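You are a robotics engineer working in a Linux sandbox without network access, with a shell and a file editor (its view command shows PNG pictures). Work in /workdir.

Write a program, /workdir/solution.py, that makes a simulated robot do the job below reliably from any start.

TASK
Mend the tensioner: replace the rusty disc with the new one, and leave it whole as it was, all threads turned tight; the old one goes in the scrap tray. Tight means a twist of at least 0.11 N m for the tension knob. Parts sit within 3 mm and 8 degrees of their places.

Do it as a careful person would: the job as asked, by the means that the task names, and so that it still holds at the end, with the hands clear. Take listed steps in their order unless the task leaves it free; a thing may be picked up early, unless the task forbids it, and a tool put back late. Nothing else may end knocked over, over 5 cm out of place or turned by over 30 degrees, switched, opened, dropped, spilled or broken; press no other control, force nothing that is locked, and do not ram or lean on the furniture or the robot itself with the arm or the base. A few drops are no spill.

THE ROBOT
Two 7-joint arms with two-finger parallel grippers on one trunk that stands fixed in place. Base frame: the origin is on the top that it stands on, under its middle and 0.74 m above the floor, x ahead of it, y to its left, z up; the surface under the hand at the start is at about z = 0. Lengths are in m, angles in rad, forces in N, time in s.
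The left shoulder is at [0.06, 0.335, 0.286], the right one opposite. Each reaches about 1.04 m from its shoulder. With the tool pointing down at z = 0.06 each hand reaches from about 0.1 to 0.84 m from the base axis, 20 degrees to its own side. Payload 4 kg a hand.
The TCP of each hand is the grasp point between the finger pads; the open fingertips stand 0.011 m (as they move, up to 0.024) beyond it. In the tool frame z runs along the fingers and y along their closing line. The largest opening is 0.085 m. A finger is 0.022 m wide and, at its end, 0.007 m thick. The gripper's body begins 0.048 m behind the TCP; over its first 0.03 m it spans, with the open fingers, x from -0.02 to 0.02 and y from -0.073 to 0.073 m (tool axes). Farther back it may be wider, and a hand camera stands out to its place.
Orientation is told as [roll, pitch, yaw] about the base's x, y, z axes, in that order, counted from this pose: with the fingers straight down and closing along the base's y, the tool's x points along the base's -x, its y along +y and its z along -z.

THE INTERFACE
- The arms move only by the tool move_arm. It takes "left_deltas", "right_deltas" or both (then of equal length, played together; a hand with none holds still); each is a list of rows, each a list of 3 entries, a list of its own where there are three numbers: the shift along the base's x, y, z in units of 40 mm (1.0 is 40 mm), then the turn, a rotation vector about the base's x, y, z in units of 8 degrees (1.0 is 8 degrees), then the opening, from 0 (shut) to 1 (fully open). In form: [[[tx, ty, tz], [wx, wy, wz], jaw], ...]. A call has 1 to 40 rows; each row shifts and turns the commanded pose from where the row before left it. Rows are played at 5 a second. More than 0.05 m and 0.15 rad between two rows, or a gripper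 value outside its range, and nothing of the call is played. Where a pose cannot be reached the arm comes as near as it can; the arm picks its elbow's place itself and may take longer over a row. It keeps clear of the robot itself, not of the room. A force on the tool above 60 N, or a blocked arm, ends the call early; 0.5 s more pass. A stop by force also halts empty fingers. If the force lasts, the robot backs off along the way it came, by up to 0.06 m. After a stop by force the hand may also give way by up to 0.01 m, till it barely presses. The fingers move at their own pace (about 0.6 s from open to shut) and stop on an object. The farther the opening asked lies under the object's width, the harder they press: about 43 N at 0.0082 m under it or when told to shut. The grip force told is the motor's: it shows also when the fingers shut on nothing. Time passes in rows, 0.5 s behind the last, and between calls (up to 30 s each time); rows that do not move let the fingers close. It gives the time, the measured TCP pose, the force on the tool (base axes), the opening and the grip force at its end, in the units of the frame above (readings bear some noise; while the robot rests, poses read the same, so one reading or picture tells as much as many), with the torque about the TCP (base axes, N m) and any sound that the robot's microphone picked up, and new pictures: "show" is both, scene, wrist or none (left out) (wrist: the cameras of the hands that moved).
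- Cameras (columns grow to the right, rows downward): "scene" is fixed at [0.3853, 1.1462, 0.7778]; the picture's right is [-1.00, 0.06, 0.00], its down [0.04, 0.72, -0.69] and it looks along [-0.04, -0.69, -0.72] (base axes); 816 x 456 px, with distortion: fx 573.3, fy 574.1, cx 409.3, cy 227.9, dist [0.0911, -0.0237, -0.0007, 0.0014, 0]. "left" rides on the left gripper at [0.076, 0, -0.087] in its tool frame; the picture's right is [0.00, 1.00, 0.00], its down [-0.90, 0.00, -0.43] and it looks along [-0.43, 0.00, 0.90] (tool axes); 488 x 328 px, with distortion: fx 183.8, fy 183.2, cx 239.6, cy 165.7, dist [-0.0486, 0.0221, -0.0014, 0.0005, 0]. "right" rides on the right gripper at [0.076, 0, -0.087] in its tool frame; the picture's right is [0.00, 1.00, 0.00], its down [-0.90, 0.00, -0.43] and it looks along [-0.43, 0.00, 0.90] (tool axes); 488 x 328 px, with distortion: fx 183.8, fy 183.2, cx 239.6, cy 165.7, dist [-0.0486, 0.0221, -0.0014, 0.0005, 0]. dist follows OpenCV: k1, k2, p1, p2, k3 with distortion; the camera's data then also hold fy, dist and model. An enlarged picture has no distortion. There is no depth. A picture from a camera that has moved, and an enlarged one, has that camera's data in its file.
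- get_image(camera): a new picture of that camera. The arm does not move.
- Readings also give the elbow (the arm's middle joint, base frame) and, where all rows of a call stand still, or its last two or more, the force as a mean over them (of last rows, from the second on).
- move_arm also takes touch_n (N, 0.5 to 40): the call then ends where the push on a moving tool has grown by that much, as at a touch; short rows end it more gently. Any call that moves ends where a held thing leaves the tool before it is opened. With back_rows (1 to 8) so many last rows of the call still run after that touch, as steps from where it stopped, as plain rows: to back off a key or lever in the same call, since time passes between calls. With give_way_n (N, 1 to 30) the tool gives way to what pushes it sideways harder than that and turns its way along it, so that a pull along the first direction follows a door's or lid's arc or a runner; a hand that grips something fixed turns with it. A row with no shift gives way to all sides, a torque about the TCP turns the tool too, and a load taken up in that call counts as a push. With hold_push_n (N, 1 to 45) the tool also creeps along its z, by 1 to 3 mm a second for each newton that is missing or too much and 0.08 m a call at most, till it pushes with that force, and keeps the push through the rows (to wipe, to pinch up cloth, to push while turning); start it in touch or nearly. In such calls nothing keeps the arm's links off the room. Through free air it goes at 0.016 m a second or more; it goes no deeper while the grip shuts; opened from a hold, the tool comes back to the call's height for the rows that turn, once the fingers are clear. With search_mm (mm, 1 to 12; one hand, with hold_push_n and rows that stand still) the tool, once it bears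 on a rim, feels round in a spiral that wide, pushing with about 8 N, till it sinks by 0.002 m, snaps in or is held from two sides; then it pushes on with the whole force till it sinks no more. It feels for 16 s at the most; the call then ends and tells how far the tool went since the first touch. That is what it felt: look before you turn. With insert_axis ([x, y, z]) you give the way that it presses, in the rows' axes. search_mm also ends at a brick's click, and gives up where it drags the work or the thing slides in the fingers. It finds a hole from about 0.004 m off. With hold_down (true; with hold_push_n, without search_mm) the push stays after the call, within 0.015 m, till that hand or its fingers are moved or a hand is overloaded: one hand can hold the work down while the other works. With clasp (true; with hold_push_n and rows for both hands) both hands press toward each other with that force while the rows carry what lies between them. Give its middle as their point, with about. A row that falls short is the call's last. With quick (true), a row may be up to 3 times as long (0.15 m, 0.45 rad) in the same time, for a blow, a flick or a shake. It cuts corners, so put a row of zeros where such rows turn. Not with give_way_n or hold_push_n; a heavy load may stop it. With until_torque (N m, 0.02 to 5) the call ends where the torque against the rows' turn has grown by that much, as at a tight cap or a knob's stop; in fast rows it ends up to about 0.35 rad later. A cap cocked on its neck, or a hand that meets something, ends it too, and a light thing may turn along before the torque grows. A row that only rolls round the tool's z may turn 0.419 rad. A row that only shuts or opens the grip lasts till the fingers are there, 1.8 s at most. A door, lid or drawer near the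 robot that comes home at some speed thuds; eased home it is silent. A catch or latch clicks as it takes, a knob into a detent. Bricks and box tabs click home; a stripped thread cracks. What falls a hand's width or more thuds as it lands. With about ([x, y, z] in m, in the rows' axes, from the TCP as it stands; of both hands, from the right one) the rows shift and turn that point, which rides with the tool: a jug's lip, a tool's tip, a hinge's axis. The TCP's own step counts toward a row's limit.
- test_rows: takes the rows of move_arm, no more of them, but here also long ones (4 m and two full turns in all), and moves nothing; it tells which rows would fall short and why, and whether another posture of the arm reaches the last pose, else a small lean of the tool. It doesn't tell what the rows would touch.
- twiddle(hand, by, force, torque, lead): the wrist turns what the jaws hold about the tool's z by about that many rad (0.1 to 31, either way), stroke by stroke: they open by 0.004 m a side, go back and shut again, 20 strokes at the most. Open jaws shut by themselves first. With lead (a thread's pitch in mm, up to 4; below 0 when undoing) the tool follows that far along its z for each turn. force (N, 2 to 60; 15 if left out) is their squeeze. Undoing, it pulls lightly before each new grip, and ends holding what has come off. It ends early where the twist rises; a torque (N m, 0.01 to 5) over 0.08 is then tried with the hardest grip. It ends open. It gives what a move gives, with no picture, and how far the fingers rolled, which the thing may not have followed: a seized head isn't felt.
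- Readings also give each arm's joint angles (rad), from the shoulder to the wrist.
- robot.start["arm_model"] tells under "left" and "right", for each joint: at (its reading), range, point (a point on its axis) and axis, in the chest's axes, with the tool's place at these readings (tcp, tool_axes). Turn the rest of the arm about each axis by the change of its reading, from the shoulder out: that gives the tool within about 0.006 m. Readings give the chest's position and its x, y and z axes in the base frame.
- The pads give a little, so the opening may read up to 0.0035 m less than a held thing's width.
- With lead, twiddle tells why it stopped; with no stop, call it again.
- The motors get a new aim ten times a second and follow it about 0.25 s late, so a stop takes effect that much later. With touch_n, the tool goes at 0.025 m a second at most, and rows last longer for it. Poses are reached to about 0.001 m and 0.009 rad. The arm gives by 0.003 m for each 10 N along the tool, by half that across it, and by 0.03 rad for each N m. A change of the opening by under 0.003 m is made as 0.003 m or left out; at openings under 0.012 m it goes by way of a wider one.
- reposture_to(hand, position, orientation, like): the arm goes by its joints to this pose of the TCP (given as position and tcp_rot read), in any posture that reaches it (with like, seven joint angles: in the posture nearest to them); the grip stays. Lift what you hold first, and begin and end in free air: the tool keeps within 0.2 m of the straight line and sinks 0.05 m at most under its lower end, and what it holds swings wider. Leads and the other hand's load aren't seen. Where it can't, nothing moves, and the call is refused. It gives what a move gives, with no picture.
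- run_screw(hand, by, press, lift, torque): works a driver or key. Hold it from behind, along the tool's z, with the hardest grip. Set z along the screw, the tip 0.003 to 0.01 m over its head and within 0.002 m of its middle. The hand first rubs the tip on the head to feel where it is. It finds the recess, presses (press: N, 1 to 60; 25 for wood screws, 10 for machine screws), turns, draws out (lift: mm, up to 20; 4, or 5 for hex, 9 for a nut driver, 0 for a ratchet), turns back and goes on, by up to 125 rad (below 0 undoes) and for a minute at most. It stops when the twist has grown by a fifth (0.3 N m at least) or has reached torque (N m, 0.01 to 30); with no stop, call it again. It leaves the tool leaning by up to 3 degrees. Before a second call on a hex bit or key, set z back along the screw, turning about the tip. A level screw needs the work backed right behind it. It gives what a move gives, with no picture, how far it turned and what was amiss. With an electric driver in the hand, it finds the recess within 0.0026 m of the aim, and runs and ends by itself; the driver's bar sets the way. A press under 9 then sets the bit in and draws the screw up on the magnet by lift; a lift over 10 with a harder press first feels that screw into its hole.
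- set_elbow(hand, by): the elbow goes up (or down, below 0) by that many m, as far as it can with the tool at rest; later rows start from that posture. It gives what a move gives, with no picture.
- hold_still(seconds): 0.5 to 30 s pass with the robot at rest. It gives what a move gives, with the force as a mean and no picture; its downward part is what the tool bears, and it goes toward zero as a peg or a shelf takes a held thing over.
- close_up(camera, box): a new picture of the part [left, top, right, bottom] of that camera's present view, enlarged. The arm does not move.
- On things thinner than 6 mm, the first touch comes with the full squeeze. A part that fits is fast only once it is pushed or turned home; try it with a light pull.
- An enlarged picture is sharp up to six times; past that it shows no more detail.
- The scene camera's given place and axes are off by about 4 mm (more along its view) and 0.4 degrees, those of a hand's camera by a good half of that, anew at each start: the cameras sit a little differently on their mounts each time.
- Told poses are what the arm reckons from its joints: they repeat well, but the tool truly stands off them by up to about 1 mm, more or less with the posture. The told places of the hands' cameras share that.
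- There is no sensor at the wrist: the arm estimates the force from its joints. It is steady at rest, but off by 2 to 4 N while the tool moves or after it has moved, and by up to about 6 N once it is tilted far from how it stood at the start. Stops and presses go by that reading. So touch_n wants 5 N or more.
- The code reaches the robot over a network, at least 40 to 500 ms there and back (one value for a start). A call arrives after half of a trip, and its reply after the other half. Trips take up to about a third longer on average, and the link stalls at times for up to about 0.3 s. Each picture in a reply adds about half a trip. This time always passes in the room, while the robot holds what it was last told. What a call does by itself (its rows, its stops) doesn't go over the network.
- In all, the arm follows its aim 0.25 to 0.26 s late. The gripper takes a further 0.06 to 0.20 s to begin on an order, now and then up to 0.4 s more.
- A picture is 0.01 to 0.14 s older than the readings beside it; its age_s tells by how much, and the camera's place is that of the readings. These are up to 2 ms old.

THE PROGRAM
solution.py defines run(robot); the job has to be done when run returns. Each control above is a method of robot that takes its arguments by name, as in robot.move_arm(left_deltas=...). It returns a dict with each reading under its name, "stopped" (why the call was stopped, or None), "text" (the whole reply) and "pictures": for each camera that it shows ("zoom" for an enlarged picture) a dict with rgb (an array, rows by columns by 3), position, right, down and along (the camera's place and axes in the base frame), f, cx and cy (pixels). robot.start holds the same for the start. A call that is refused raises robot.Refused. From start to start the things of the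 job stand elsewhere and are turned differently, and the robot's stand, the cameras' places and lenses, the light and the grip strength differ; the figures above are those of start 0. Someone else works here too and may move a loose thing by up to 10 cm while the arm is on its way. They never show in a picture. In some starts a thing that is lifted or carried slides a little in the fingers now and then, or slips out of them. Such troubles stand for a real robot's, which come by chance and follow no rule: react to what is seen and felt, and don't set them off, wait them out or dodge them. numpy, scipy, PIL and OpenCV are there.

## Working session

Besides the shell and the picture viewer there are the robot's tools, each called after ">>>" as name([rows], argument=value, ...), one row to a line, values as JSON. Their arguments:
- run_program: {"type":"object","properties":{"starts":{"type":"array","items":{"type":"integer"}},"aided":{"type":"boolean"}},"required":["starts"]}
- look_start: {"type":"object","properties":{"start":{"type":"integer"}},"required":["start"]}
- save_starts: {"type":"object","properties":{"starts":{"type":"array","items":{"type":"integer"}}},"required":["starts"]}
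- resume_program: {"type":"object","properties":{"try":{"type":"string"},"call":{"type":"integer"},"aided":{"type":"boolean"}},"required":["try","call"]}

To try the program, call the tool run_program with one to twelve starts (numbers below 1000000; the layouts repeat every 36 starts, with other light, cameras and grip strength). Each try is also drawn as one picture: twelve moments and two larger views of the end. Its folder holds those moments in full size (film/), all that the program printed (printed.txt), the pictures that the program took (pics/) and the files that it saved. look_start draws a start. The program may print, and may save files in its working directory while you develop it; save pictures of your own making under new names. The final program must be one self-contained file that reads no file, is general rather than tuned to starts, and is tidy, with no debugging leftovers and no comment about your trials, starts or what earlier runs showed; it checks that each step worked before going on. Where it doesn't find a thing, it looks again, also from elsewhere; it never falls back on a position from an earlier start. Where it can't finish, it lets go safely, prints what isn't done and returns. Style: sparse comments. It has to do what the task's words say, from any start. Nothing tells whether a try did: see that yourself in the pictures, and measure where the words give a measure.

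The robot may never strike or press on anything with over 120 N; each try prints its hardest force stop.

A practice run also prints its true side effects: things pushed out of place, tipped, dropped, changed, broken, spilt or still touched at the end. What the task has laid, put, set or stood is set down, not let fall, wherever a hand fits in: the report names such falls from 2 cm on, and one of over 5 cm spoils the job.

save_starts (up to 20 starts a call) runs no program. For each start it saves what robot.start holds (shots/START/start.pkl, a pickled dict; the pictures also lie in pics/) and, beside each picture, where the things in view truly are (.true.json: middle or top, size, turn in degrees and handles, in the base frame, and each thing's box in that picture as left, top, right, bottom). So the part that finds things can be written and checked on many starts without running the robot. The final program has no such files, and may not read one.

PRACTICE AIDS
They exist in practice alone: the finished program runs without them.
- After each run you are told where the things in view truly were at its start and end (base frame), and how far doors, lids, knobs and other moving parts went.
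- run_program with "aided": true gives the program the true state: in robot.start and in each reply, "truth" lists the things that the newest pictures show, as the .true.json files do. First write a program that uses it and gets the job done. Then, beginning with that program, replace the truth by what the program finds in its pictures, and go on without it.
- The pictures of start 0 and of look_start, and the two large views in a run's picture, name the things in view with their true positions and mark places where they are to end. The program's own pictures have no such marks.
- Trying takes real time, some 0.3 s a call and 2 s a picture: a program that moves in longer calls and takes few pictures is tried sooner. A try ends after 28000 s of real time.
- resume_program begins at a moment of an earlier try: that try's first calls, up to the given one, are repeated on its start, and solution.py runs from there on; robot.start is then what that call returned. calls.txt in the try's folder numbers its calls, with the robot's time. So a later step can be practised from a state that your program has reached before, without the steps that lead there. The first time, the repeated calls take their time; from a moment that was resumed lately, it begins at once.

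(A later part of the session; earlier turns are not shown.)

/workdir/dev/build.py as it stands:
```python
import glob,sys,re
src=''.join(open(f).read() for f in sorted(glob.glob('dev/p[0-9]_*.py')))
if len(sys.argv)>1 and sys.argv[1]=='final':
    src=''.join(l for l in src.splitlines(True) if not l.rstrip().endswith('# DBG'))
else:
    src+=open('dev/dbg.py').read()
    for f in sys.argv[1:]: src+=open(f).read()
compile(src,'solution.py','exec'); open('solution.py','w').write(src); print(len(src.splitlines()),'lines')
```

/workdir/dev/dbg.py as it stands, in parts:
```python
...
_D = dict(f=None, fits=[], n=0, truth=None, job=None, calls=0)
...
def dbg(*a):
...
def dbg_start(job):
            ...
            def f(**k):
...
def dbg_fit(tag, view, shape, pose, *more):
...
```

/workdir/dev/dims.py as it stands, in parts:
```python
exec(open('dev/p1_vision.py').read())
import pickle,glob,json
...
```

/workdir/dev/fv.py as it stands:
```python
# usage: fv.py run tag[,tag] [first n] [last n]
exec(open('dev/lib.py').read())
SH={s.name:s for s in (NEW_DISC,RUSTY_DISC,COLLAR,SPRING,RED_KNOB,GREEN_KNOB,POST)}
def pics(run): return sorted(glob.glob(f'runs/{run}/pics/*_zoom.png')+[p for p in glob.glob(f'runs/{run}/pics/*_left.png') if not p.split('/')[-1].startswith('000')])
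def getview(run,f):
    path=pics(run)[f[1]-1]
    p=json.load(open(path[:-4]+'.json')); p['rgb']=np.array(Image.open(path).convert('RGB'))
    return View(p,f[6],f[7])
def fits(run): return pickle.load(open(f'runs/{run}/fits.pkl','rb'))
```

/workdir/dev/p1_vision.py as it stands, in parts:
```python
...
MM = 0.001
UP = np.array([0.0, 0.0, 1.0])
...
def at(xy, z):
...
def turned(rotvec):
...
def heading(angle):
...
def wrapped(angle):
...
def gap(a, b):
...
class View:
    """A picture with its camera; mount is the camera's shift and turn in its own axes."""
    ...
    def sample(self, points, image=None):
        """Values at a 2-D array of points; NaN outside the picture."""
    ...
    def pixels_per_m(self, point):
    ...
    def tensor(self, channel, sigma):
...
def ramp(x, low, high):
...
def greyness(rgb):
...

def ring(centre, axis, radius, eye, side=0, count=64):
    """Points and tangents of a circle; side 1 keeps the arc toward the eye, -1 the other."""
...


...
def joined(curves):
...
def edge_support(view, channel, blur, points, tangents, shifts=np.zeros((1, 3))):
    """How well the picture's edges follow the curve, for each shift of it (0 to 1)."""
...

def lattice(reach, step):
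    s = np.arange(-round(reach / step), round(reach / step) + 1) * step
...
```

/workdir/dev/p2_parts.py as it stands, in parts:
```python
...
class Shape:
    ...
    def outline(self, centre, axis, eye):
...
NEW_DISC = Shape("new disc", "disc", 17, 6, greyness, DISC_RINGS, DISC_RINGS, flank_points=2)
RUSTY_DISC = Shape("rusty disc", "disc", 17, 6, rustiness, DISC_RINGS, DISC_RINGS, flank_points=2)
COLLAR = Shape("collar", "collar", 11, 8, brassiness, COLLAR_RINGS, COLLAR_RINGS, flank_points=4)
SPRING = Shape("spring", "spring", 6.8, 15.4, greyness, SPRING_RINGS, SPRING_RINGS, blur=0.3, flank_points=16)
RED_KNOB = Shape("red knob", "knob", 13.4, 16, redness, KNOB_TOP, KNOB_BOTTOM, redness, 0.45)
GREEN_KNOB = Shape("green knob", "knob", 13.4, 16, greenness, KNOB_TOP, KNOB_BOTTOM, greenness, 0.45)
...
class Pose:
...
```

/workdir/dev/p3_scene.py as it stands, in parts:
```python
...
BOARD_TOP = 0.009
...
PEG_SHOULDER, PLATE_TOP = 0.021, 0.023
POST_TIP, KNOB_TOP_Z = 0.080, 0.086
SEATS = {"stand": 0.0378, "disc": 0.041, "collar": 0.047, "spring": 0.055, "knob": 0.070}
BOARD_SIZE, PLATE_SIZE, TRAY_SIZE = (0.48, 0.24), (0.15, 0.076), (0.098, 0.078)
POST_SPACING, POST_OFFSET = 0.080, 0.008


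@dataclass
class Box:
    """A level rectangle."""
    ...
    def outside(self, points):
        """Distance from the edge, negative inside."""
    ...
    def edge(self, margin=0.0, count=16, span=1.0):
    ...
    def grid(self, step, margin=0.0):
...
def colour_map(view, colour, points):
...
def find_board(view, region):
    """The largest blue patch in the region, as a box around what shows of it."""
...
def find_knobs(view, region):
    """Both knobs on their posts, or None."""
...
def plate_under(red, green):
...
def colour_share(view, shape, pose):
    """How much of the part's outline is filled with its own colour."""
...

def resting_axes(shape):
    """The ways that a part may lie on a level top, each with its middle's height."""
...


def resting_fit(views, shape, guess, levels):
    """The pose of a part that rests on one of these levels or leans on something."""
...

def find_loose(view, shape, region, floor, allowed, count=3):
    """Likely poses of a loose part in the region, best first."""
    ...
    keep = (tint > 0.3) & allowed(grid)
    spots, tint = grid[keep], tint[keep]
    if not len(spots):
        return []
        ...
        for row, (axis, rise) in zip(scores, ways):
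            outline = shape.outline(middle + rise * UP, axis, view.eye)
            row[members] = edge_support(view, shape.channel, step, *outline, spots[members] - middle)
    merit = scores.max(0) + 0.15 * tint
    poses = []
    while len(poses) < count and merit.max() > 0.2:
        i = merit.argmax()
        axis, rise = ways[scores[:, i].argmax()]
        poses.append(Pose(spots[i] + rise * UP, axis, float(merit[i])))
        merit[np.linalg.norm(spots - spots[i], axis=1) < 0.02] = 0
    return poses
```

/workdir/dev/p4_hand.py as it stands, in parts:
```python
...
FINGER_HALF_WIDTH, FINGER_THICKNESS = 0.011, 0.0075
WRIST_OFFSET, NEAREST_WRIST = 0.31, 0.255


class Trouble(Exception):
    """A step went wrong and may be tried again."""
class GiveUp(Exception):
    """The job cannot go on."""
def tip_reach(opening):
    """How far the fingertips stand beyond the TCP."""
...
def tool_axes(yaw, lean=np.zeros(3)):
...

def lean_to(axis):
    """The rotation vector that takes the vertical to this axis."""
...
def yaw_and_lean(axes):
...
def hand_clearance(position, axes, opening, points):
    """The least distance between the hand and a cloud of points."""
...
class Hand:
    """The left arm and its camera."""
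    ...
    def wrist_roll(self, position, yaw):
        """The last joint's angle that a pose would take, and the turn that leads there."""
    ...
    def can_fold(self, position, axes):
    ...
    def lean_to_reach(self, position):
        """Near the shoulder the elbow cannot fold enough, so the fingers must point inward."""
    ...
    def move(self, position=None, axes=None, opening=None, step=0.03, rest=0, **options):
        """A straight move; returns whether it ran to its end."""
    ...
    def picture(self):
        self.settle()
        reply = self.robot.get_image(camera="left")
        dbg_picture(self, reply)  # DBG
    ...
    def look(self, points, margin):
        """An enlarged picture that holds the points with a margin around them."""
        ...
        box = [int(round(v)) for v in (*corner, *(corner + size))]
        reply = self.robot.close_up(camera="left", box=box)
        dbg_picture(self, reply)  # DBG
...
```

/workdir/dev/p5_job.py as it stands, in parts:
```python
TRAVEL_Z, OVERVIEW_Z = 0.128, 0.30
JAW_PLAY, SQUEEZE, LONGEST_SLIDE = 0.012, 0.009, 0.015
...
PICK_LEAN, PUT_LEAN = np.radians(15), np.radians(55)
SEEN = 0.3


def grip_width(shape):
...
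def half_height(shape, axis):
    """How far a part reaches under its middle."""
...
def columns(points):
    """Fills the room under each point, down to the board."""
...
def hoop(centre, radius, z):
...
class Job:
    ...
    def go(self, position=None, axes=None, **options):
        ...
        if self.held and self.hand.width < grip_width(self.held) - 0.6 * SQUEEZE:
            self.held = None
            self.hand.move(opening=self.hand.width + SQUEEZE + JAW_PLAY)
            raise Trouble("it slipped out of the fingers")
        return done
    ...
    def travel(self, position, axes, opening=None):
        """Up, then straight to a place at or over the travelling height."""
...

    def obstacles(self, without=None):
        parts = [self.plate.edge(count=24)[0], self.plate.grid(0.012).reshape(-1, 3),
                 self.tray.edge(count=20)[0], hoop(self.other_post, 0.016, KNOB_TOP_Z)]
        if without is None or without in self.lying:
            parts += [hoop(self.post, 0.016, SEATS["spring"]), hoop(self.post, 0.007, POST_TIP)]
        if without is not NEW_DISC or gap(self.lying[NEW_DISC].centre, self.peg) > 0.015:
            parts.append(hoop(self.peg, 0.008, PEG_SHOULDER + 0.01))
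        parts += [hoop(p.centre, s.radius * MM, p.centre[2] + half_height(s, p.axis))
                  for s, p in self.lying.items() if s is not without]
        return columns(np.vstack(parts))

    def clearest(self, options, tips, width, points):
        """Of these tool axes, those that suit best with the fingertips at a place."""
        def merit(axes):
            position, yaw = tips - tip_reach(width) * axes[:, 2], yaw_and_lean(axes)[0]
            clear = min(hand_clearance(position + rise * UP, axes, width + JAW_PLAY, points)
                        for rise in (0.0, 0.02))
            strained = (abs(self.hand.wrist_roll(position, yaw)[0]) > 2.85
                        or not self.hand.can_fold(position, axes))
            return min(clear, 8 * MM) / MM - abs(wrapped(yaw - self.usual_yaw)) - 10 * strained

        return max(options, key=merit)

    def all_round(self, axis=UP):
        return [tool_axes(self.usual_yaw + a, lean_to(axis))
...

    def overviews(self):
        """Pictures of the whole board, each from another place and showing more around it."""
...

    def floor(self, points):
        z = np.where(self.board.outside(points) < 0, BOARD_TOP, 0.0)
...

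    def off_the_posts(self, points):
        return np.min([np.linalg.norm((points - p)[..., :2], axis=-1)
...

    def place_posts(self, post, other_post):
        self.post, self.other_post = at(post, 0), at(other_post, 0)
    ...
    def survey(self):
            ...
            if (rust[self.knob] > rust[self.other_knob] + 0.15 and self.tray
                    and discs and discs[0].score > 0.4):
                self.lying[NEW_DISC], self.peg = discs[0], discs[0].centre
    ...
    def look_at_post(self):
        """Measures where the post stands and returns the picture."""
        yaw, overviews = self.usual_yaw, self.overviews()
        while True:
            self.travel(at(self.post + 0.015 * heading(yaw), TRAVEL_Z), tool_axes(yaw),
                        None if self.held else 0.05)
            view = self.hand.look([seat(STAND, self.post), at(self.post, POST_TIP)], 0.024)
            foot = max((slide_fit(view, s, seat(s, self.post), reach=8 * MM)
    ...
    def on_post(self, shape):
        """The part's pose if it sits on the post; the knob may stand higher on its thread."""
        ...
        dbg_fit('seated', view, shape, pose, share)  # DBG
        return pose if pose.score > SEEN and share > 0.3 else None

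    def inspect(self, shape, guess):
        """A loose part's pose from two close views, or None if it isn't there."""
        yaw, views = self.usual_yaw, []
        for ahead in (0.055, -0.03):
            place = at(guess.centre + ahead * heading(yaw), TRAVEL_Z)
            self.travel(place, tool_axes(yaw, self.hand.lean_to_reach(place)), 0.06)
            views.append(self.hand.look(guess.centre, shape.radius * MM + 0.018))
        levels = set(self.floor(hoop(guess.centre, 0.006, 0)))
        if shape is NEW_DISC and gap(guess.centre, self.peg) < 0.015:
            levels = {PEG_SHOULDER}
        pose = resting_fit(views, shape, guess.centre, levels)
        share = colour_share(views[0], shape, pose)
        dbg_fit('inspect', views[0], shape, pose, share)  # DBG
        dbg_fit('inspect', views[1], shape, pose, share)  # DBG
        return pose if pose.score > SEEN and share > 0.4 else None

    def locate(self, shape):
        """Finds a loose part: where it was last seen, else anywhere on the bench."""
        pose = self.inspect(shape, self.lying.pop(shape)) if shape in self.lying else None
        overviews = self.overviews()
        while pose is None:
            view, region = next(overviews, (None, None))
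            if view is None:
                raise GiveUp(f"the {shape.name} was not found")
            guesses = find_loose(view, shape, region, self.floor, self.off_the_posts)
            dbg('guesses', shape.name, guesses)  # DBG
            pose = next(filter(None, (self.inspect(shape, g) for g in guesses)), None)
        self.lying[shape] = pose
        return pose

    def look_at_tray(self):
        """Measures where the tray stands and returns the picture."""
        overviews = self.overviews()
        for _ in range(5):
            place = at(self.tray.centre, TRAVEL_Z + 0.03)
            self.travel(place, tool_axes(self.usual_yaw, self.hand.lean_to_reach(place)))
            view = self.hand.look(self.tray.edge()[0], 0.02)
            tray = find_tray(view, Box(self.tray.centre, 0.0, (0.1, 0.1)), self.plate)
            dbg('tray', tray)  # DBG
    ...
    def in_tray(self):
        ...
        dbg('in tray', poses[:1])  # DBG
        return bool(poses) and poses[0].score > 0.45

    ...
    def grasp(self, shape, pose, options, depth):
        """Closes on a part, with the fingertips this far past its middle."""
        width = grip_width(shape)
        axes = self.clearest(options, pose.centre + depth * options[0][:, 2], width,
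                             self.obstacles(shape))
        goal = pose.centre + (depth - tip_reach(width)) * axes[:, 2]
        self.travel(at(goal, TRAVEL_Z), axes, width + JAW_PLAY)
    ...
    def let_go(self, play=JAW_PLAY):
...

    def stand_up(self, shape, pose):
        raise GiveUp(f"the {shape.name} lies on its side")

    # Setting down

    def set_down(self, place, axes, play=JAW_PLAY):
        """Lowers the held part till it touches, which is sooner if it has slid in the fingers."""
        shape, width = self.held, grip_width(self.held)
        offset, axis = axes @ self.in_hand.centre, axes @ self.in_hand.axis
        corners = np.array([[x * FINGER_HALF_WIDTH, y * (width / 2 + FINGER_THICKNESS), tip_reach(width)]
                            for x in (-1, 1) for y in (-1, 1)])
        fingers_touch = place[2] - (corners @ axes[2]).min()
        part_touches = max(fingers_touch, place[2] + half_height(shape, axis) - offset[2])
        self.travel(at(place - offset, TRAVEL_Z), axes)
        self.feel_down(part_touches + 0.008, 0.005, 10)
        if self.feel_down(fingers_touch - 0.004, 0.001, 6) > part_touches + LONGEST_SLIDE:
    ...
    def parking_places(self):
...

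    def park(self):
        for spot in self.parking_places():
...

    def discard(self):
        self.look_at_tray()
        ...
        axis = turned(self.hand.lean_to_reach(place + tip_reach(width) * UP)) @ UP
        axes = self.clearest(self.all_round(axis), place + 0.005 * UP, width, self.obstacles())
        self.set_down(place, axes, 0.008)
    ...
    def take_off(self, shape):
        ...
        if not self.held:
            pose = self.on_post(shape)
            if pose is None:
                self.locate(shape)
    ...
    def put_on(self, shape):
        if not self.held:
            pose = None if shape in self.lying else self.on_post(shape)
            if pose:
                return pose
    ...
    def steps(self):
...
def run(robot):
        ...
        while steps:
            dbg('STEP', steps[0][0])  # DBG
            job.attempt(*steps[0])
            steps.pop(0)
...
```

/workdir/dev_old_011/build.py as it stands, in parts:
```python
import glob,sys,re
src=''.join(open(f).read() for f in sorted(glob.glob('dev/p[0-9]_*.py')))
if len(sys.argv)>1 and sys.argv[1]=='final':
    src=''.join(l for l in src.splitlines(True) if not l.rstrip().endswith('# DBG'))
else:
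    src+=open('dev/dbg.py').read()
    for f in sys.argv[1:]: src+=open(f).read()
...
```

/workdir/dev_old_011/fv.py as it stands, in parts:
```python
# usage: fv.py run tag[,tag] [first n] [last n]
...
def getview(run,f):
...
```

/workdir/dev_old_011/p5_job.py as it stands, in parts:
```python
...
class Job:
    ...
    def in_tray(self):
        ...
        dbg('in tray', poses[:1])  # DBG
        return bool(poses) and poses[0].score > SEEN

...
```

View /workdir/pics/a.png

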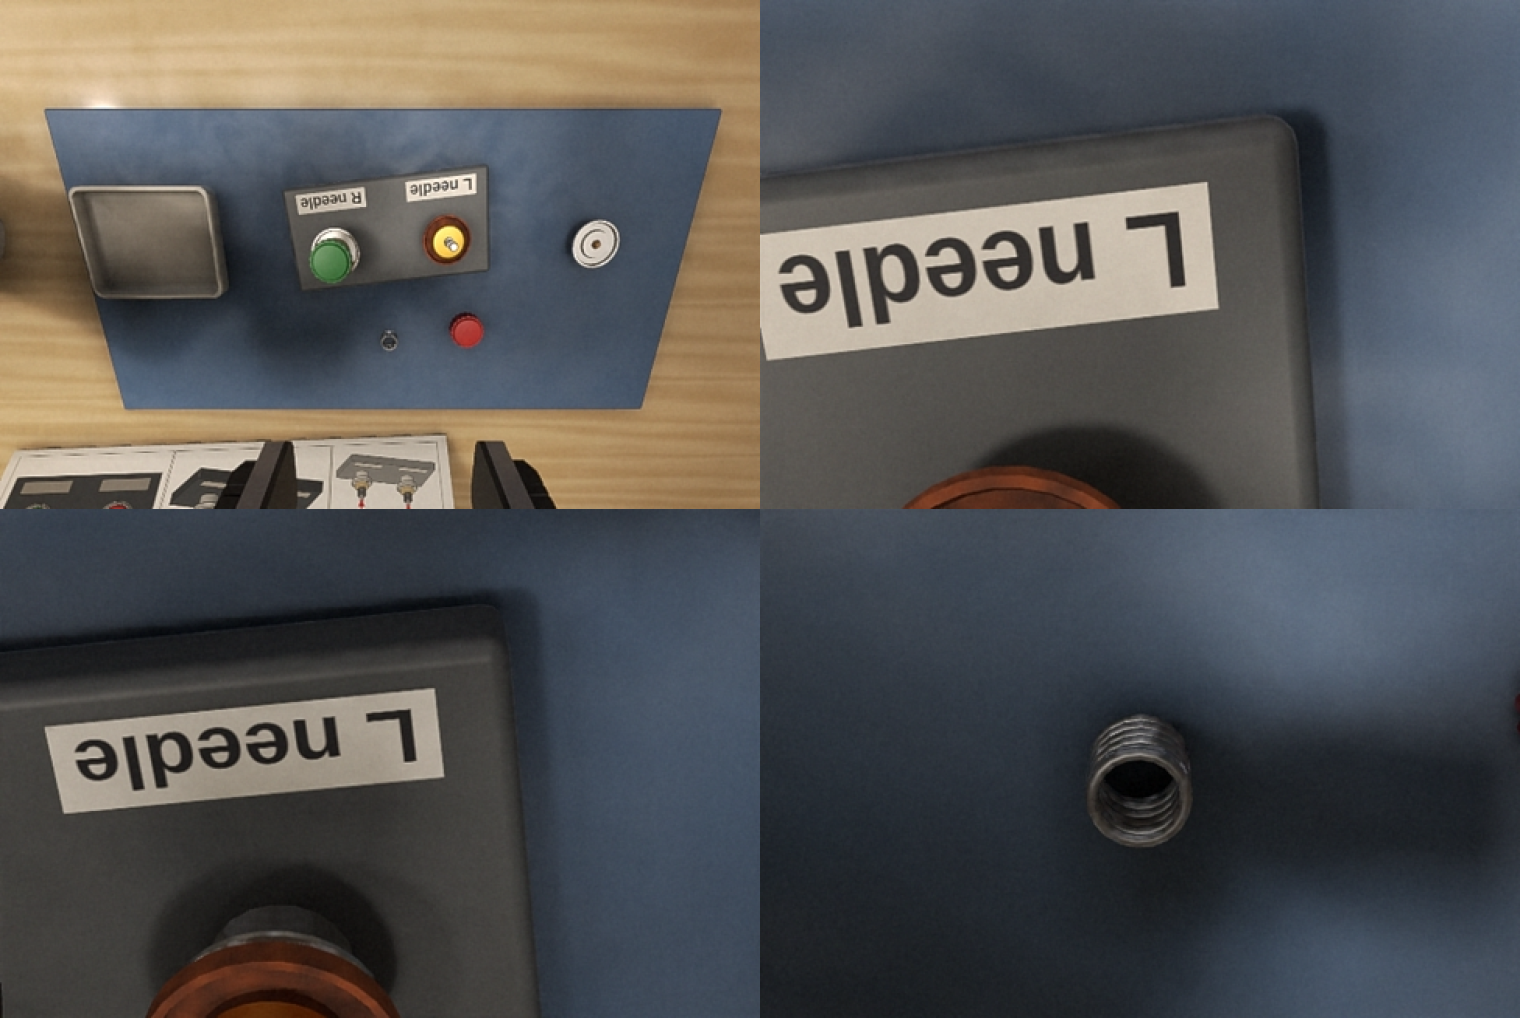

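```bash
cd /workdir && cat > /tmp/a.py <<'E'
exec(open('dev/fv.py').read())
import re
def strength(v,pts,blur):
    j=v.sample(pts,v.tensor(shades,max(0.8,blur*v.pixels_per_m(pts.reshape(-1,3)[0])))); return np.sqrt(j[...,0]+j[...,2])
out=[]
for run in sorted(glob.glob('runs/012*')):
    run=run[5:]; calls=[l.split()[-1] for l in open(f'runs/{run}/calls.txt')]; L=open(f'runs/{run}/dbg.txt').read().split('\n'); F=fits(run)
    for i,l in enumerate(L):
        if ' park ' in l:
            c=int(re.search(r' c(\d+)',l)[1]); n=sum(x in('close_up','get_image') for x in calls[:c])
            xy=np.array(re.search(r'mv \[(.*?)\]',L[i-1])[1].split(),float)*MM
            v=getview(run,(0,n,0,0,0,0,F[0][6],F[0][7])); pts=at(xy,BOARD_TOP)+lattice(0.02,0.0005)
            e=strength(v,pts,0.6*MM); out.append('%s:%.2f/%.3f'%(run[9:],np.nanmax(e),np.mean(e>0.4)))
print(' '.join(out))
def coils(v,pose):
    eye=v.eye; cur=[ring(pose.centre+d*MM*pose.axis,pose.axis,6.6*MM,eye,1,24) for d in np.arange(-6,6.1,0.5)]
    return edge_support(v,shades,0.25*MM,*joined(cur))[0]
for run in sorted(glob.glob('runs/012*')):
    run=run[5:]; F=[f for f in fits(run) if f[0]=='inspect' and f[2]=='spring']
    print(run[9:],[(round(f[5],2),round(float(coils(getview(run,f),Pose(f[3],f[4]))),2)) for f in F],end='; ')
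E
python3 /tmp/a.py
```

```text
1:0.13/0.000 1:0.17/0.000 1:0.16/0.000 10:0.32/0.000 10:0.15/0.000 10:0.17/0.000 11:0.19/0.000 11:0.27/0.000 11:0.17/0.000 2:0.22/0.000 2:0.18/0.000 2:0.31/0.000 21:0.12/0.000 21:0.12/0.000 21:0.16/0.000 3:0.12/0.000 3:0.13/0.000 3:0.32/0.000 34:0.15/0.000 34:0.10/0.000 34:0.20/0.000 5:0.22/0.000 5:0.32/0.000 5:2.71/0.130 6:0.17/0.000 6:0.18/0.000 6:0.13/0.000 7:0.19/0.000 7:0.27/0.000 7:0.51/0.000 8:0.14/0.000 8:0.17/0.000 8:0.12/0.000 9:0.16/0.000 9:0.20/0.000 9:0.22/0.000
1 [(np.float64(0.51), 0.39), (np.float64(0.51), 0.25)]; 10 [(np.float64(0.47), 0.34), (np.float64(0.47), 0.33)]; 11 [(np.float64(0.45), 0.53), (np.float64(0.45), 0.18)]; 2 [(np.float64(0.49), 0.33), (np.float64(0.49), 0.28)]; 21 [(np.float64(0.49), 0.36), (np.float64(0.49), 0.17)]; 3 [(np.float64(0.48), 0.42), (np.float64(0.48), 0.24)]; 34 [(np.float64(0.49), 0.3), (np.float64(0.49), 0.27)]; 5 [(np.float64(0.36), -0.01), (np.float64(0.36), 0.01)]; 6 [(np.float64(0.48), 0.39), (np.float64(0.48), 0.2)]; 7 [(np.float64(0.47), 0.36), (np.float64(0.47), 0.23)]; 8 [(np.float64(0.47), 0.38), (np.float64(0.47), 0.22)]; 9 [(np.float64(0.46), 0.36), (np.float64(0.46), 0.26)]; 
```

```bash
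cd /workdir && python3 - <<'E'
def sub(p,old,new):
    s=open(p).read(); assert s.count(old)==1,(p,old,s.count(old)); open(p,'w').write(s.replace(old,new))
def between(p,a,b,new):
    s=open(p).read(); i=s.index(a); j=s.index(b,i); open(p,'w').write(s[:i]+new+s[j:])
sub('dev/p1_vision.py','''def lattice(''','''def edginess(view, blur, points):
    """The strength of the picture's edges, of any direction, at a 2-D array of points."""
    sigma = max(0.8, blur * view.pixels_per_m(points.mean((0, 1))))
    j = np.nan_to_num(view.sample(points, view.tensor(shades, sigma)))
    return np.sqrt(j[..., 0] + j[..., 2])


def lattice(''')
p='dev/p3_scene.py'
sub(p,'''def resting_axes(''','''def looks_like(views, shape, pose):
    """Whether the inside of the outline has the part's colour and, for the spring, its coils."""
    if pose.score < SEEN or max(colour_share(v, shape, pose) for v in views) < 0.4:
        return False
    return shape is not SPRING or all(
        edge_support(v, shades, 0.25 * MM, *joined([
            ring(pose.centre + d * MM * pose.axis, pose.axis, 6.6 * MM, v.eye, 1, 24)
            for d in np.arange(-6, 6.1, 0.5)]))[0] > 0.08 for v in views)


def resting_axes(''')
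sub(p,'''POST_SPACING, POST_OFFSET = 0.080, 0.008
''','''POST_SPACING, POST_OFFSET = 0.080, 0.008
SEEN = 0.3
''')
sub(p,'''    spots, tint = grid[keep], tint[keep]
''','''    edges = np.minimum(edginess(view, step, grid), 1)
    inner, outer = (int(k * (shape.radius + 3) * MM / step) for k in (2.3, 3.6))
    clutter = (ndimage.uniform_filter(edges, outer) * outer ** 2
               - ndimage.uniform_filter(edges, inner) * inner ** 2) / (outer ** 2 - inner ** 2)
    spots, bonus = grid[keep], (0.15 * tint - 0.4 * clutter)[keep]
''')
sub(p,"merit = scores.max(0) + 0.15 * tint","merit = scores.max(0) + bonus")
sub(p,"while len(poses) < count and merit.max() > 0.2:","while len(poses) < count and merit.max() > 0.1:")
sub(p,"poses.append(Pose(spots[i] + rise * UP, axis, float(merit[i])))","poses.append(Pose(spots[i] + rise * UP, axis, float(scores[:, i].max())))")
sub(p,"allowed, count=3)","allowed, count=4)")
p='dev/p4_hand.py'
sub(p,'''def lean_to(axis):''','''def pitched(yaw, angle):
    """Tool axes with the wrist leaning away from the camera's side."""
    return tool_axes(yaw, angle * heading(yaw + np.pi / 2))


def lean_to(axis):''')
p='dev/p5_job.py'
sub(p,"SEEN = 0.3\n","")
sub(p,'''            self.held = None
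            self.hand.move(opening=self.hand.width + SQUEEZE + JAW_PLAY)
''','''            under = self.hand.position + self.hand.axes @ self.in_hand.centre
            self.lying[self.held] = Pose(at(under, self.floor(under) + half_height(self.held, UP)), UP)
            self.let_go()
''')
between(p,'    def obstacles(','    def all_round(','''    def obstacles(self, without=None):
        parts = [self.plate.edge(count=24)[0], self.plate.grid(0.012).reshape(-1, 3),
                 self.tray.edge(count=20)[0], hoop(self.other_post, 0.016, KNOB_TOP_Z)]
        if without is None or without in self.lying:
            parts += [hoop(self.post, 0.016, SEATS["spring"]), hoop(self.post, 0.007, POST_TIP)]
        if without is not NEW_DISC or gap(self.lying[NEW_DISC].centre, self.peg) > 0.015:
            parts.append(hoop(self.peg, 0.008, PEG_SHOULDER + 0.01))
        parts += [hoop(p.centre, s.radius * MM, p.centre[2] + half_height(s, p.axis))
                  for s, p in self.lying.items() if s is not without]
        return columns(np.vstack(parts))

    def clearest(self, options, tips, width, points):
        """Of these tool axes, the best with the fingertips at a place, and the room they leave."""
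        def rated(axes):
            position, yaw = tips - tip_reach(width) * axes[:, 2], yaw_and_lean(axes)[0]
            room = min(hand_clearance(position + rise * UP, axes, width + JAW_PLAY, points)
                       for rise in (0.0, 0.02))
            if abs(self.hand.wrist_roll(position, yaw)[0]) > 2.85 or not self.hand.can_fold(position, axes):
                room = min(room, 0.0) - 0.01
            return min(room, 8 * MM) / MM - abs(wrapped(yaw - self.usual_yaw)), axes, room

        return max(map(rated, options), key=lambda r: r[0])[1:]

''')
between(p,'    def overviews(','    def floor(','''    def hover(self, point, ahead=0.0, aside=0.0, z=TRAVEL_Z):
        """Goes to look at a point, but not out over the board's edge on the leaflet's side."""
        forward = heading(self.usual_yaw)
        ahead = min(ahead, BOARD_SIZE[1] / 2 - (point - self.board.centre) @ forward)
        place = at(point + ahead * forward + aside * np.cross(UP, forward), z)
        self.travel(place, tool_axes(self.usual_yaw, self.hand.lean_to_reach(place)),
                    None if self.held else 0.055)

    def overviews(self, near=None):
        """Pictures, each with the region that it shows, from other places and ever wider."""
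        if near is not None:
            self.hover(near, 0.03, z=TRAVEL_Z + 0.02)
            region = Box(at(near, BOARD_TOP), self.board.angle, (0.18, 0.14))
            yield self.hand.look(region.edge()[0], 0.01), region
        for ahead, aside, margin in ((0, 0, 0.025), (0.03, 0.07, 0.06), (-0.03, -0.04, 0.14)):
            self.hover(self.board.centre, ahead, aside, OVERVIEW_Z)
            region = Box(self.board.centre, self.board.angle,
                         tuple(np.array(BOARD_SIZE) + 0.05 + 2 * margin))
            yield self.hand.look(self.board.edge()[0], margin), region

''')
sub(p,'''        yaw, overviews = self.usual_yaw, self.overviews()
        while True:
            self.travel(at(self.post + 0.015 * heading(yaw), TRAVEL_Z), tool_axes(yaw),
                        None if self.held else 0.05)
''','''        overviews = self.overviews()
        while True:
            self.hover(self.post, 0.015)
''')
sub(p,'''        return pose if pose.score > SEEN and share > 0.3 else None
''','''        if pose.score < SEEN or share < 0.3:
            return None
        self.lying.pop(shape, None)
        return pose
''')
between(p,'    def inspect(','    def look_at_tray(','''    def inspect(self, shape, guess):
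        """A loose part's pose from two close views, or None if it isn't there."""
        def unblocked(offset):
            eye = turned(self.usual_yaw * UP) @ [offset[0] + CAMERA_AHEAD, offset[1], 0]
            sight = guess.centre + np.linspace(0.1, 0.45, 8)[:, None] * eye
            return min(self.from_posts(sight).min(), 0.017 + shape.radius * MM)

        views = []
        for offset in ((0.055, 0), max(((-0.03, 0), (0.055, 0.09), (0.055, -0.09)), key=unblocked)):
            self.hover(guess.centre, *offset)
            views.append(self.hand.look(guess.centre, shape.radius * MM + 0.018))
        levels = set(self.floor(hoop(guess.centre, 0.006, 0)))
        if shape is NEW_DISC and gap(guess.centre, self.peg) < 0.015:
            levels = {PEG_SHOULDER}
        pose = resting_fit(views, shape, guess.centre, levels)
        dbg_fit('inspect', views[0], shape, pose, looks_like(views, shape, pose))  # DBG
        dbg_fit('inspect', views[1], shape, pose)  # DBG
        return pose if looks_like(views, shape, pose) and self.from_posts(pose.centre) > 0.008 else None

    def candidates(self, shape):
        last = self.lying.pop(shape, None)
        if last:
            yield last
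        for view, region in self.overviews(last and last.centre):
            guesses = find_loose(view, shape, region, self.floor, lambda p: self.from_posts(p) > 0.012)
            dbg('guesses', view.picture.get('n'), shape.name, guesses)  # DBG
            yield from guesses

    def locate(self, shape):
        """Finds a loose part: where it was last seen, else anywhere on the bench."""
        for guess in self.candidates(shape):
            pose = self.inspect(shape, guess)
            if pose:
                self.lying[shape] = pose
                return pose
        raise Trouble(f"the {shape.name} was not found")

''')
between(p,'    def off_the_posts(','    def place_posts(','''    def from_posts(self, points):
        return np.min([np.linalg.norm((points - p)[..., :2], axis=-1)
                       for p in (self.post, self.other_post)], axis=0)

''')
sub(p,'''            place = at(self.tray.centre, TRAVEL_Z + 0.03)
            self.travel(place, tool_axes(self.usual_yaw, self.hand.lean_to_reach(place)))
''','''            self.hover(self.tray.centre, z=TRAVEL_Z + 0.03)
''')
sub(p,"and discs and discs[0].score > 0.4):","and discs and discs[0].score > SEEN):")
sub(p,"return bool(poses) and poses[0].score > 0.45","return bool(poses) and poses[0].score > SEEN")
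sub(p,'''        axes = self.clearest(options, pose.centre + depth * options[0][:, 2], width,
                             self.obstacles(shape))
''','''        axes, _ = self.clearest(options, pose.centre + depth * options[0][:, 2], width,
                                self.obstacles(shape))
''')
between(p,'    def stand_up(','    # Setting down','''    def stand_up(self, shape, pose):
        """Takes a toppled part with the hand leaning one way and sets it down leaning the other."""
        ways = [pose.axis] if shape is self.knob else [pose.axis, -pose.axis]
        yaws = [np.arctan2(-a[1], -a[0]) for a in ways if a[2] > -0.5]
        yaws = yaws or self.usual_yaw + np.radians(np.arange(0, 360, 10))
        over_floor = pose.centre[2] - self.floor(pose.centre) - FINGER_HALF_WIDTH * np.sin(PICK_LEAN)
        self.grasp(shape, pose, [pitched(yaw, lean) for lean in (-PICK_LEAN, 0) for yaw in yaws],
                   min(over_floor - 0.5 * MM, 5 * MM))
        self.rise()
        if shape is not self.knob and self.in_hand.axis[0] < 0:
            self.in_hand.axis = -self.in_hand.axis
        lean = max(np.linspace(0, PUT_LEAN, 12), key=lambda a: pitched(0, a)[2] @ self.in_hand.axis)
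        self.park([pitched(self.usual_yaw + a, lean) for a in np.radians(np.arange(120, 241, 10))])

''')
between(p,'    def park(','    def discard(','''    def park(self, options=None):
        for spot in self.parking_places():
            axes, room = self.clearest(options or self.all_round(), spot + 0.004 * UP,
                                       grip_width(self.held), self.obstacles())
            if room < 2 * MM:
                continue
            self.travel(at(spot, TRAVEL_Z), tool_axes(yaw_and_lean(axes)[0]))
            view, patch = self.hand.look(spot, 0.035), spot + lattice(0.02, 0.5 * MM)
            dbg('park', spot * 1000, colour_map(view, blueness, patch).mean(), np.mean(edginess(view, 0.6 * MM, patch) > 0.4))  # DBG
            if (colour_map(view, blueness, patch).mean() > 0.4
                    and np.mean(edginess(view, 0.6 * MM, patch) > 0.4) < 0.015):
                return self.set_down(spot, axes)
        raise GiveUp("there is no free place on the board")

''')
sub(p,"axes = self.clearest(self.all_round(axis), place + 0.005 * UP, width, self.obstacles())","axes, _ = self.clearest(self.all_round(axis), place + 0.005 * UP, width, self.obstacles())")
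sub(p,"            pose = None if shape in self.lying else self.on_post(shape)\n","            pose = self.on_post(shape)\n")
sub(p,"            dbg('STEP', steps[0][0])  # DBG\n","            dbg_step(job, steps[0][0])  # DBG\n")
sub('dev/p4_hand.py',"WRIST_OFFSET, NEAREST_WRIST = 0.31, 0.255\n","WRIST_OFFSET, NEAREST_WRIST, CAMERA_AHEAD = 0.31, 0.255, -0.076\n")
s=open('dev/dbg.py').read()
s+='''
def _plain(x):
    if isinstance(x, Shape): return ('S', x.name)
    if isinstance(x, Pose): return ('P', x.centre, x.axis, x.score)
    if isinstance(x, Box): return ('B', x.centre, x.angle, x.size)
    if isinstance(x, View): return ('V', dict(x.picture, rgb=x.picture['rgb'][:, :, :].copy() * 0))
    if isinstance(x, dict): return ('D', [(_plain(k), _plain(v)) for k, v in x.items()])
    return ('X', x)
def _unplain(t):
    if t[0] == 'S': return {s.name: s for s in (NEW_DISC, RUSTY_DISC, COLLAR, SPRING, RED_KNOB, GREEN_KNOB)}[t[1]]
    if t[0] == 'P': return Pose(*t[1:])
    if t[0] == 'B': return Box(*t[1:])
    if t[0] == 'V': return View(t[1])
    if t[0] == 'D': return {_unplain(k): _unplain(v) for k, v in t[1]}
    return t[1]
def dbg_step(job, name):
    import zlib
    dbg('STEP', name)
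    st = [{k: _plain(v) for k, v in o.__dict__.items() if k not in ('robot', 'hand', 'reply')} for o in (job, job.hand)]
    open(f"state_{_D['calls']}.z", 'wb').write(zlib.compress(_pk.dumps(st)))
def dbg_restore(robot, blob):
    import zlib, base64
    st = _pk.loads(zlib.decompress(base64.b64decode(blob)))
    job, hand = Job.__new__(Job), Hand.__new__(Hand)
    for o, d in zip((job, hand), st): o.__dict__.update({k: _unplain(v) for k, v in d.items()})
    job.hand, job.robot, hand.robot, hand.reply = hand, robot, robot, robot.start
    dbg_start(job)
    return job
'''
open('dev/dbg.py','w').write(s)
s=open('dev/build.py').read()
s=s.replace("for f in sys.argv[1:]: src+=open(f).read()","import base64\n    for f in sys.argv[1:]: src+=('\\nSTATE=%r\\n'%base64.b64encode(open(f,'rb').read()) if f.endswith('.z') else open(f).read())")
open('dev/build.py','w').write(s)
E
cat > /tmp/a.py <<'E'
exec(open('dev/fv.py').read())
def dbg(*a): pass
import re
# overview checks: survey scores and the dropped spring
for run in sorted(glob.glob('runs/012*')):
    run=run[5:]; F=fits(run); L=open(f'runs/{run}/dbg.txt').read()
    v0=getview(run,(0,1,0,0,0,0,np.zeros(6),F[0][7])); b=find_board(v0,Box(np.array([.4,.5,BOARD_TOP]),0,(1.1,1.1)))
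    n=2
    v=getview(run,(0,n,0,0,0,0,np.zeros(6),F[0][7])); reg=Box(b.centre,b.angle,(0.58,0.34)); k=find_knobs(v,reg)
    plate=plate_under(k[RED_KNOB].centre,k[GREEN_KNOB].centre)
    d=find_loose(v,NEW_DISC,reg,lambda p:PEG_SHOULDER,lambda p:plate.outside(p)>0)
    print(run[9:],[(np.round(p.centre[:2]*1000).tolist(),round(p.score,2)) for p in d[:2]])
    if run=='012_start5':
        v=getview(run,(0,16,0,0,0,0,F[0][6],F[0][7]))
        fl=lambda p: np.where(plate.outside(p)<0,PLATE_TOP,BOARD_TOP)
        print('   spring',[(np.round(p.centre[:2]*1000).tolist(),round(p.score,2)) for p in find_loose(v,SPRING,reg,fl,lambda p:np.ones(p.shape[:-1],bool))])
E
python3 /tmp/a.py; python3 dev/build.py
```

```text
1 [([487.0, 593.0], 0.43), ([210.0, 411.0], 0.17)]
10 [([378.0, 674.0], 0.5), ([74.0, 465.0], 0.19)]
11 [([463.0, 647.0], 0.48), ([369.0, 244.0], 0.23)]
2 [([477.0, 683.0], 0.49), ([226.0, 510.0], 0.17)]
21 [([434.0, 634.0], 0.43), ([302.0, 415.0], 0.16)]
3 [([449.0, 600.0], 0.51), ([239.0, 370.0], 0.18)]
34 [([426.0, 647.0], 0.44), ([195.0, 449.0], 0.16)]
5 [([435.0, 672.0], 0.5), ([197.0, 481.0], 0.15)]
   spring [([283.0, 572.0], 0.42), ([311.0, 603.0], 0.42), ([333.0, 631.0], 0.42), ([260.0, 543.0], 0.41)]
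6 [([507.0, 604.0], 0.51), ([209.0, 372.0], 0.15)]
7 [([418.0, 707.0], 0.51), ([122.0, 512.0], 0.21)]
8 [([465.0, 624.0], 0.5), ([305.0, 396.0], 0.15)]
9 [([476.0, 715.0], 0.51), ([252.0, 446.0], 0.19)]
1364 lines
```

```bash
cd /workdir && python3 - <<'E'
def sub(p,old,new):
    s=open(p).read(); assert s.count(old)==1,(p,old,s.count(old)); open(p,'w').write(s.replace(old,new))
sub('dev/p1_vision.py','''def ring(''','''def dullness(rgb):
    """Grey that is not much brighter than its setting, unlike a label."""
    light = np.nan_to_num(rgb.sum(-1))
    return greyness(rgb) * ramp(-light / max(np.percentile(light, 60), 1), -1.7, -1.3)


def ring(''')
sub('dev/p2_parts.py','6.8, 15.4, greyness','6.8, 15.4, dullness')
sub('dev/p3_scene.py','(0.15 * tint - 0.4 * clutter)','(0.3 * tint - 0.4 * clutter)')
sub('dev/p3_scene.py','merit.max() > 0.1:','merit.max() > 0.2:')
sub('dev/p3_scene.py','        merit[np.linalg.norm(spots - spots[i]',"        dbg('      cand', spots[i] * 1000, scores[:, i].max(), bonus[i])  # DBG\n        merit[np.linalg.norm(spots - spots[i]")
E
cat > /tmp/a.py <<'E'
exec(open('dev/fv.py').read())
def dbg(*a): print(*a)
run='012_start5'; F=fits(run)
v0=getview(run,(0,1,0,0,0,0,np.zeros(6),F[0][7])); b=find_board(v0,Box(np.array([.4,.5,BOARD_TOP]),0,(1.1,1.1)))
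v=getview(run,(0,2,0,0,0,0,np.zeros(6),F[0][7])); reg=Box(b.centre,b.angle,(0.58,0.34)); k=find_knobs(v,reg)
plate=plate_under(k[RED_KNOB].centre,k[GREEN_KNOB].centre)
v=getview(run,(0,16,0,0,0,0,F[0][6],F[0][7]))
fl=lambda p: np.where(plate.outside(p)<0,PLATE_TOP,BOARD_TOP)
find_loose(v,SPRING,reg,fl,lambda p:np.ones(p.shape[:-1],bool),8)
for run in sorted(glob.glob('runs/012*')):
    run=run[5:]
    print(run[9:],[(f[0][0],round(colour_share(getview(run,f),SPRING,Pose(f[3],f[4])),2)) for f in fits(run) if f[0] in('inspect','seated') and f[2]=='spring' and f[5]>0.3],end=' ')
E
python3 /tmp/a.py
```

```text
      cand [179.16 469.04   9.  ] 0.31847135050212927 0.2221896
      cand [145.33 436.25   9.  ] 0.32392068469776325 0.2062619
      cand [160.61 451.06   9.  ] 0.2982289308664893 0.22820076
      cand [194.44 483.84   9.  ] 0.343946196324422 0.17820846
      cand [532.15 500.03   9.  ] 0.3593977988628184 0.14633134
      cand [378.55 505.67   9.  ] 0.2927868500721249 0.20793775
      cand [260.94 544.05  23.  ] 0.399045525092111 0.09543529
      cand [299.34 593.96  23.  ] 0.2791094003825787 0.21086144
1 [('s', 0.77), ('i', 0.73), ('i', 0.88), ('s', 0.76)] 10 [('s', 0.69), ('i', 0.6), ('i', 0.65), ('s', 0.72)] 11 [('s', 0.69), ('i', 0.68), ('i', 0.87), ('s', 0.74)] 2 [('s', 0.76), ('i', 0.68), ('i', 0.77), ('s', 0.78)] 21 [('s', 0.73), ('i', 0.57), ('i', 0.92), ('s', 0.72)] 3 [('s', 0.74), ('i', 0.64), ('i', 0.87), ('s', 0.75)] 34 [('s', 0.79), ('i', 0.6), ('i', 0.84), ('s', 0.8)] 5 [('s', 0.73), ('i', 1.0), ('i', 1.0)] 6 [('s', 0.77), ('i', 0.58), ('i', 0.7), ('s', 0.76)] 7 [('s', 0.74), ('i', 0.51), ('i', 0.69), ('s', 0.75)] 8 [('s', 0.71), ('i', 0.51), ('i', 0.66), ('s', 0.75)] 9 [('s', 0.71), ('i', 0.57), ('i', 0.65), ('s', 0.76)] 
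```

```bash
cd /workdir && python3 - <<'E'
def sub(p,old,new):
    s=open(p).read(); assert s.count(old)==1,(p,old,s.count(old)); open(p,'w').write(s.replace(old,new))
sub('dev/p3_scene.py','''            outline = shape.outline(middle + rise * UP, axis, view.eye)
            row[members] = edge_support(view, shape.channel, step, *outline, spots[members] - middle)
''','''            points, tangents = shape.outline(middle + rise * UP, axis, view.eye)
            # Edges are asked for both ways, or any long rim would pass for a toppled part.
            along = np.abs(tangents @ heading(np.arctan2(axis[1], axis[0]))) > 0.7
            row[members] = np.minimum(*(edge_support(view, shape.channel, step, points[k], tangents[k],
                                                     spots[members] - middle) for k in (along, ~along)))
''')
E
cat > /tmp/a.py <<'E'
exec(open('dev/fv.py').read())
def dbg(*a): print(*a) if loud else 0
for run in sorted(glob.glob('runs/012*')):
    run=run[5:]; F=fits(run); loud=False
    v0=getview(run,(0,1,0,0,0,0,np.zeros(6),F[0][7])); b=find_board(v0,Box(np.array([.4,.5,BOARD_TOP]),0,(1.1,1.1)))
    v=getview(run,(0,2,0,0,0,0,np.zeros(6),F[0][7])); reg=Box(b.centre,b.angle,(0.58,0.34)); k=find_knobs(v,reg)
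    plate=plate_under(k[RED_KNOB].centre,k[GREEN_KNOB].centre)
    d=find_loose(v,NEW_DISC,reg,lambda p:PEG_SHOULDER,lambda p:plate.outside(p)>0)
    print(run[9:],[round(p.score,2) for p in d[:2]],end='; ')
    if run=='012_start5':
        loud=True; print()
        v=getview(run,(0,16,0,0,0,0,F[0][6],F[0][7]))
        fl=lambda p: np.where(plate.outside(p)<0,PLATE_TOP,BOARD_TOP)
        find_loose(v,SPRING,reg,fl,lambda p:np.ones(p.shape[:-1],bool),5)
E
python3 /tmp/a.py; sed -i '/      cand/d' dev/p3_scene.py; python3 dev/build.py
```

```text
1 [0.41, 0.17]; 10 [0.48, 0.17]; 11 [0.47, 0.21]; 2 [0.46, 0.15]; 21 [0.43, 0.15]; 3 [0.49, 0.16]; 34 [0.42, 0.14]; 5 [0.48, 0.13]; 
      cand [378.55 505.67   9.  ] 0.2889440911784648 0.20793775
      cand [282.87 571.65  23.  ] 0.39629521917933735 0.054347508
      cand [519.08 489.49   9.  ] 0.2558165399385598 0.18337321
      cand [199.86 486.98   9.  ] 0.22790475908265262 0.19412652
      cand [299.3  591.81  23.  ] 0.20954379709326568 0.20792589
6 [0.48, 0.13]; 7 [0.49, 0.2]; 8 [0.48, 0.13]; 9 [0.46, 0.19]; 1373 lines
```

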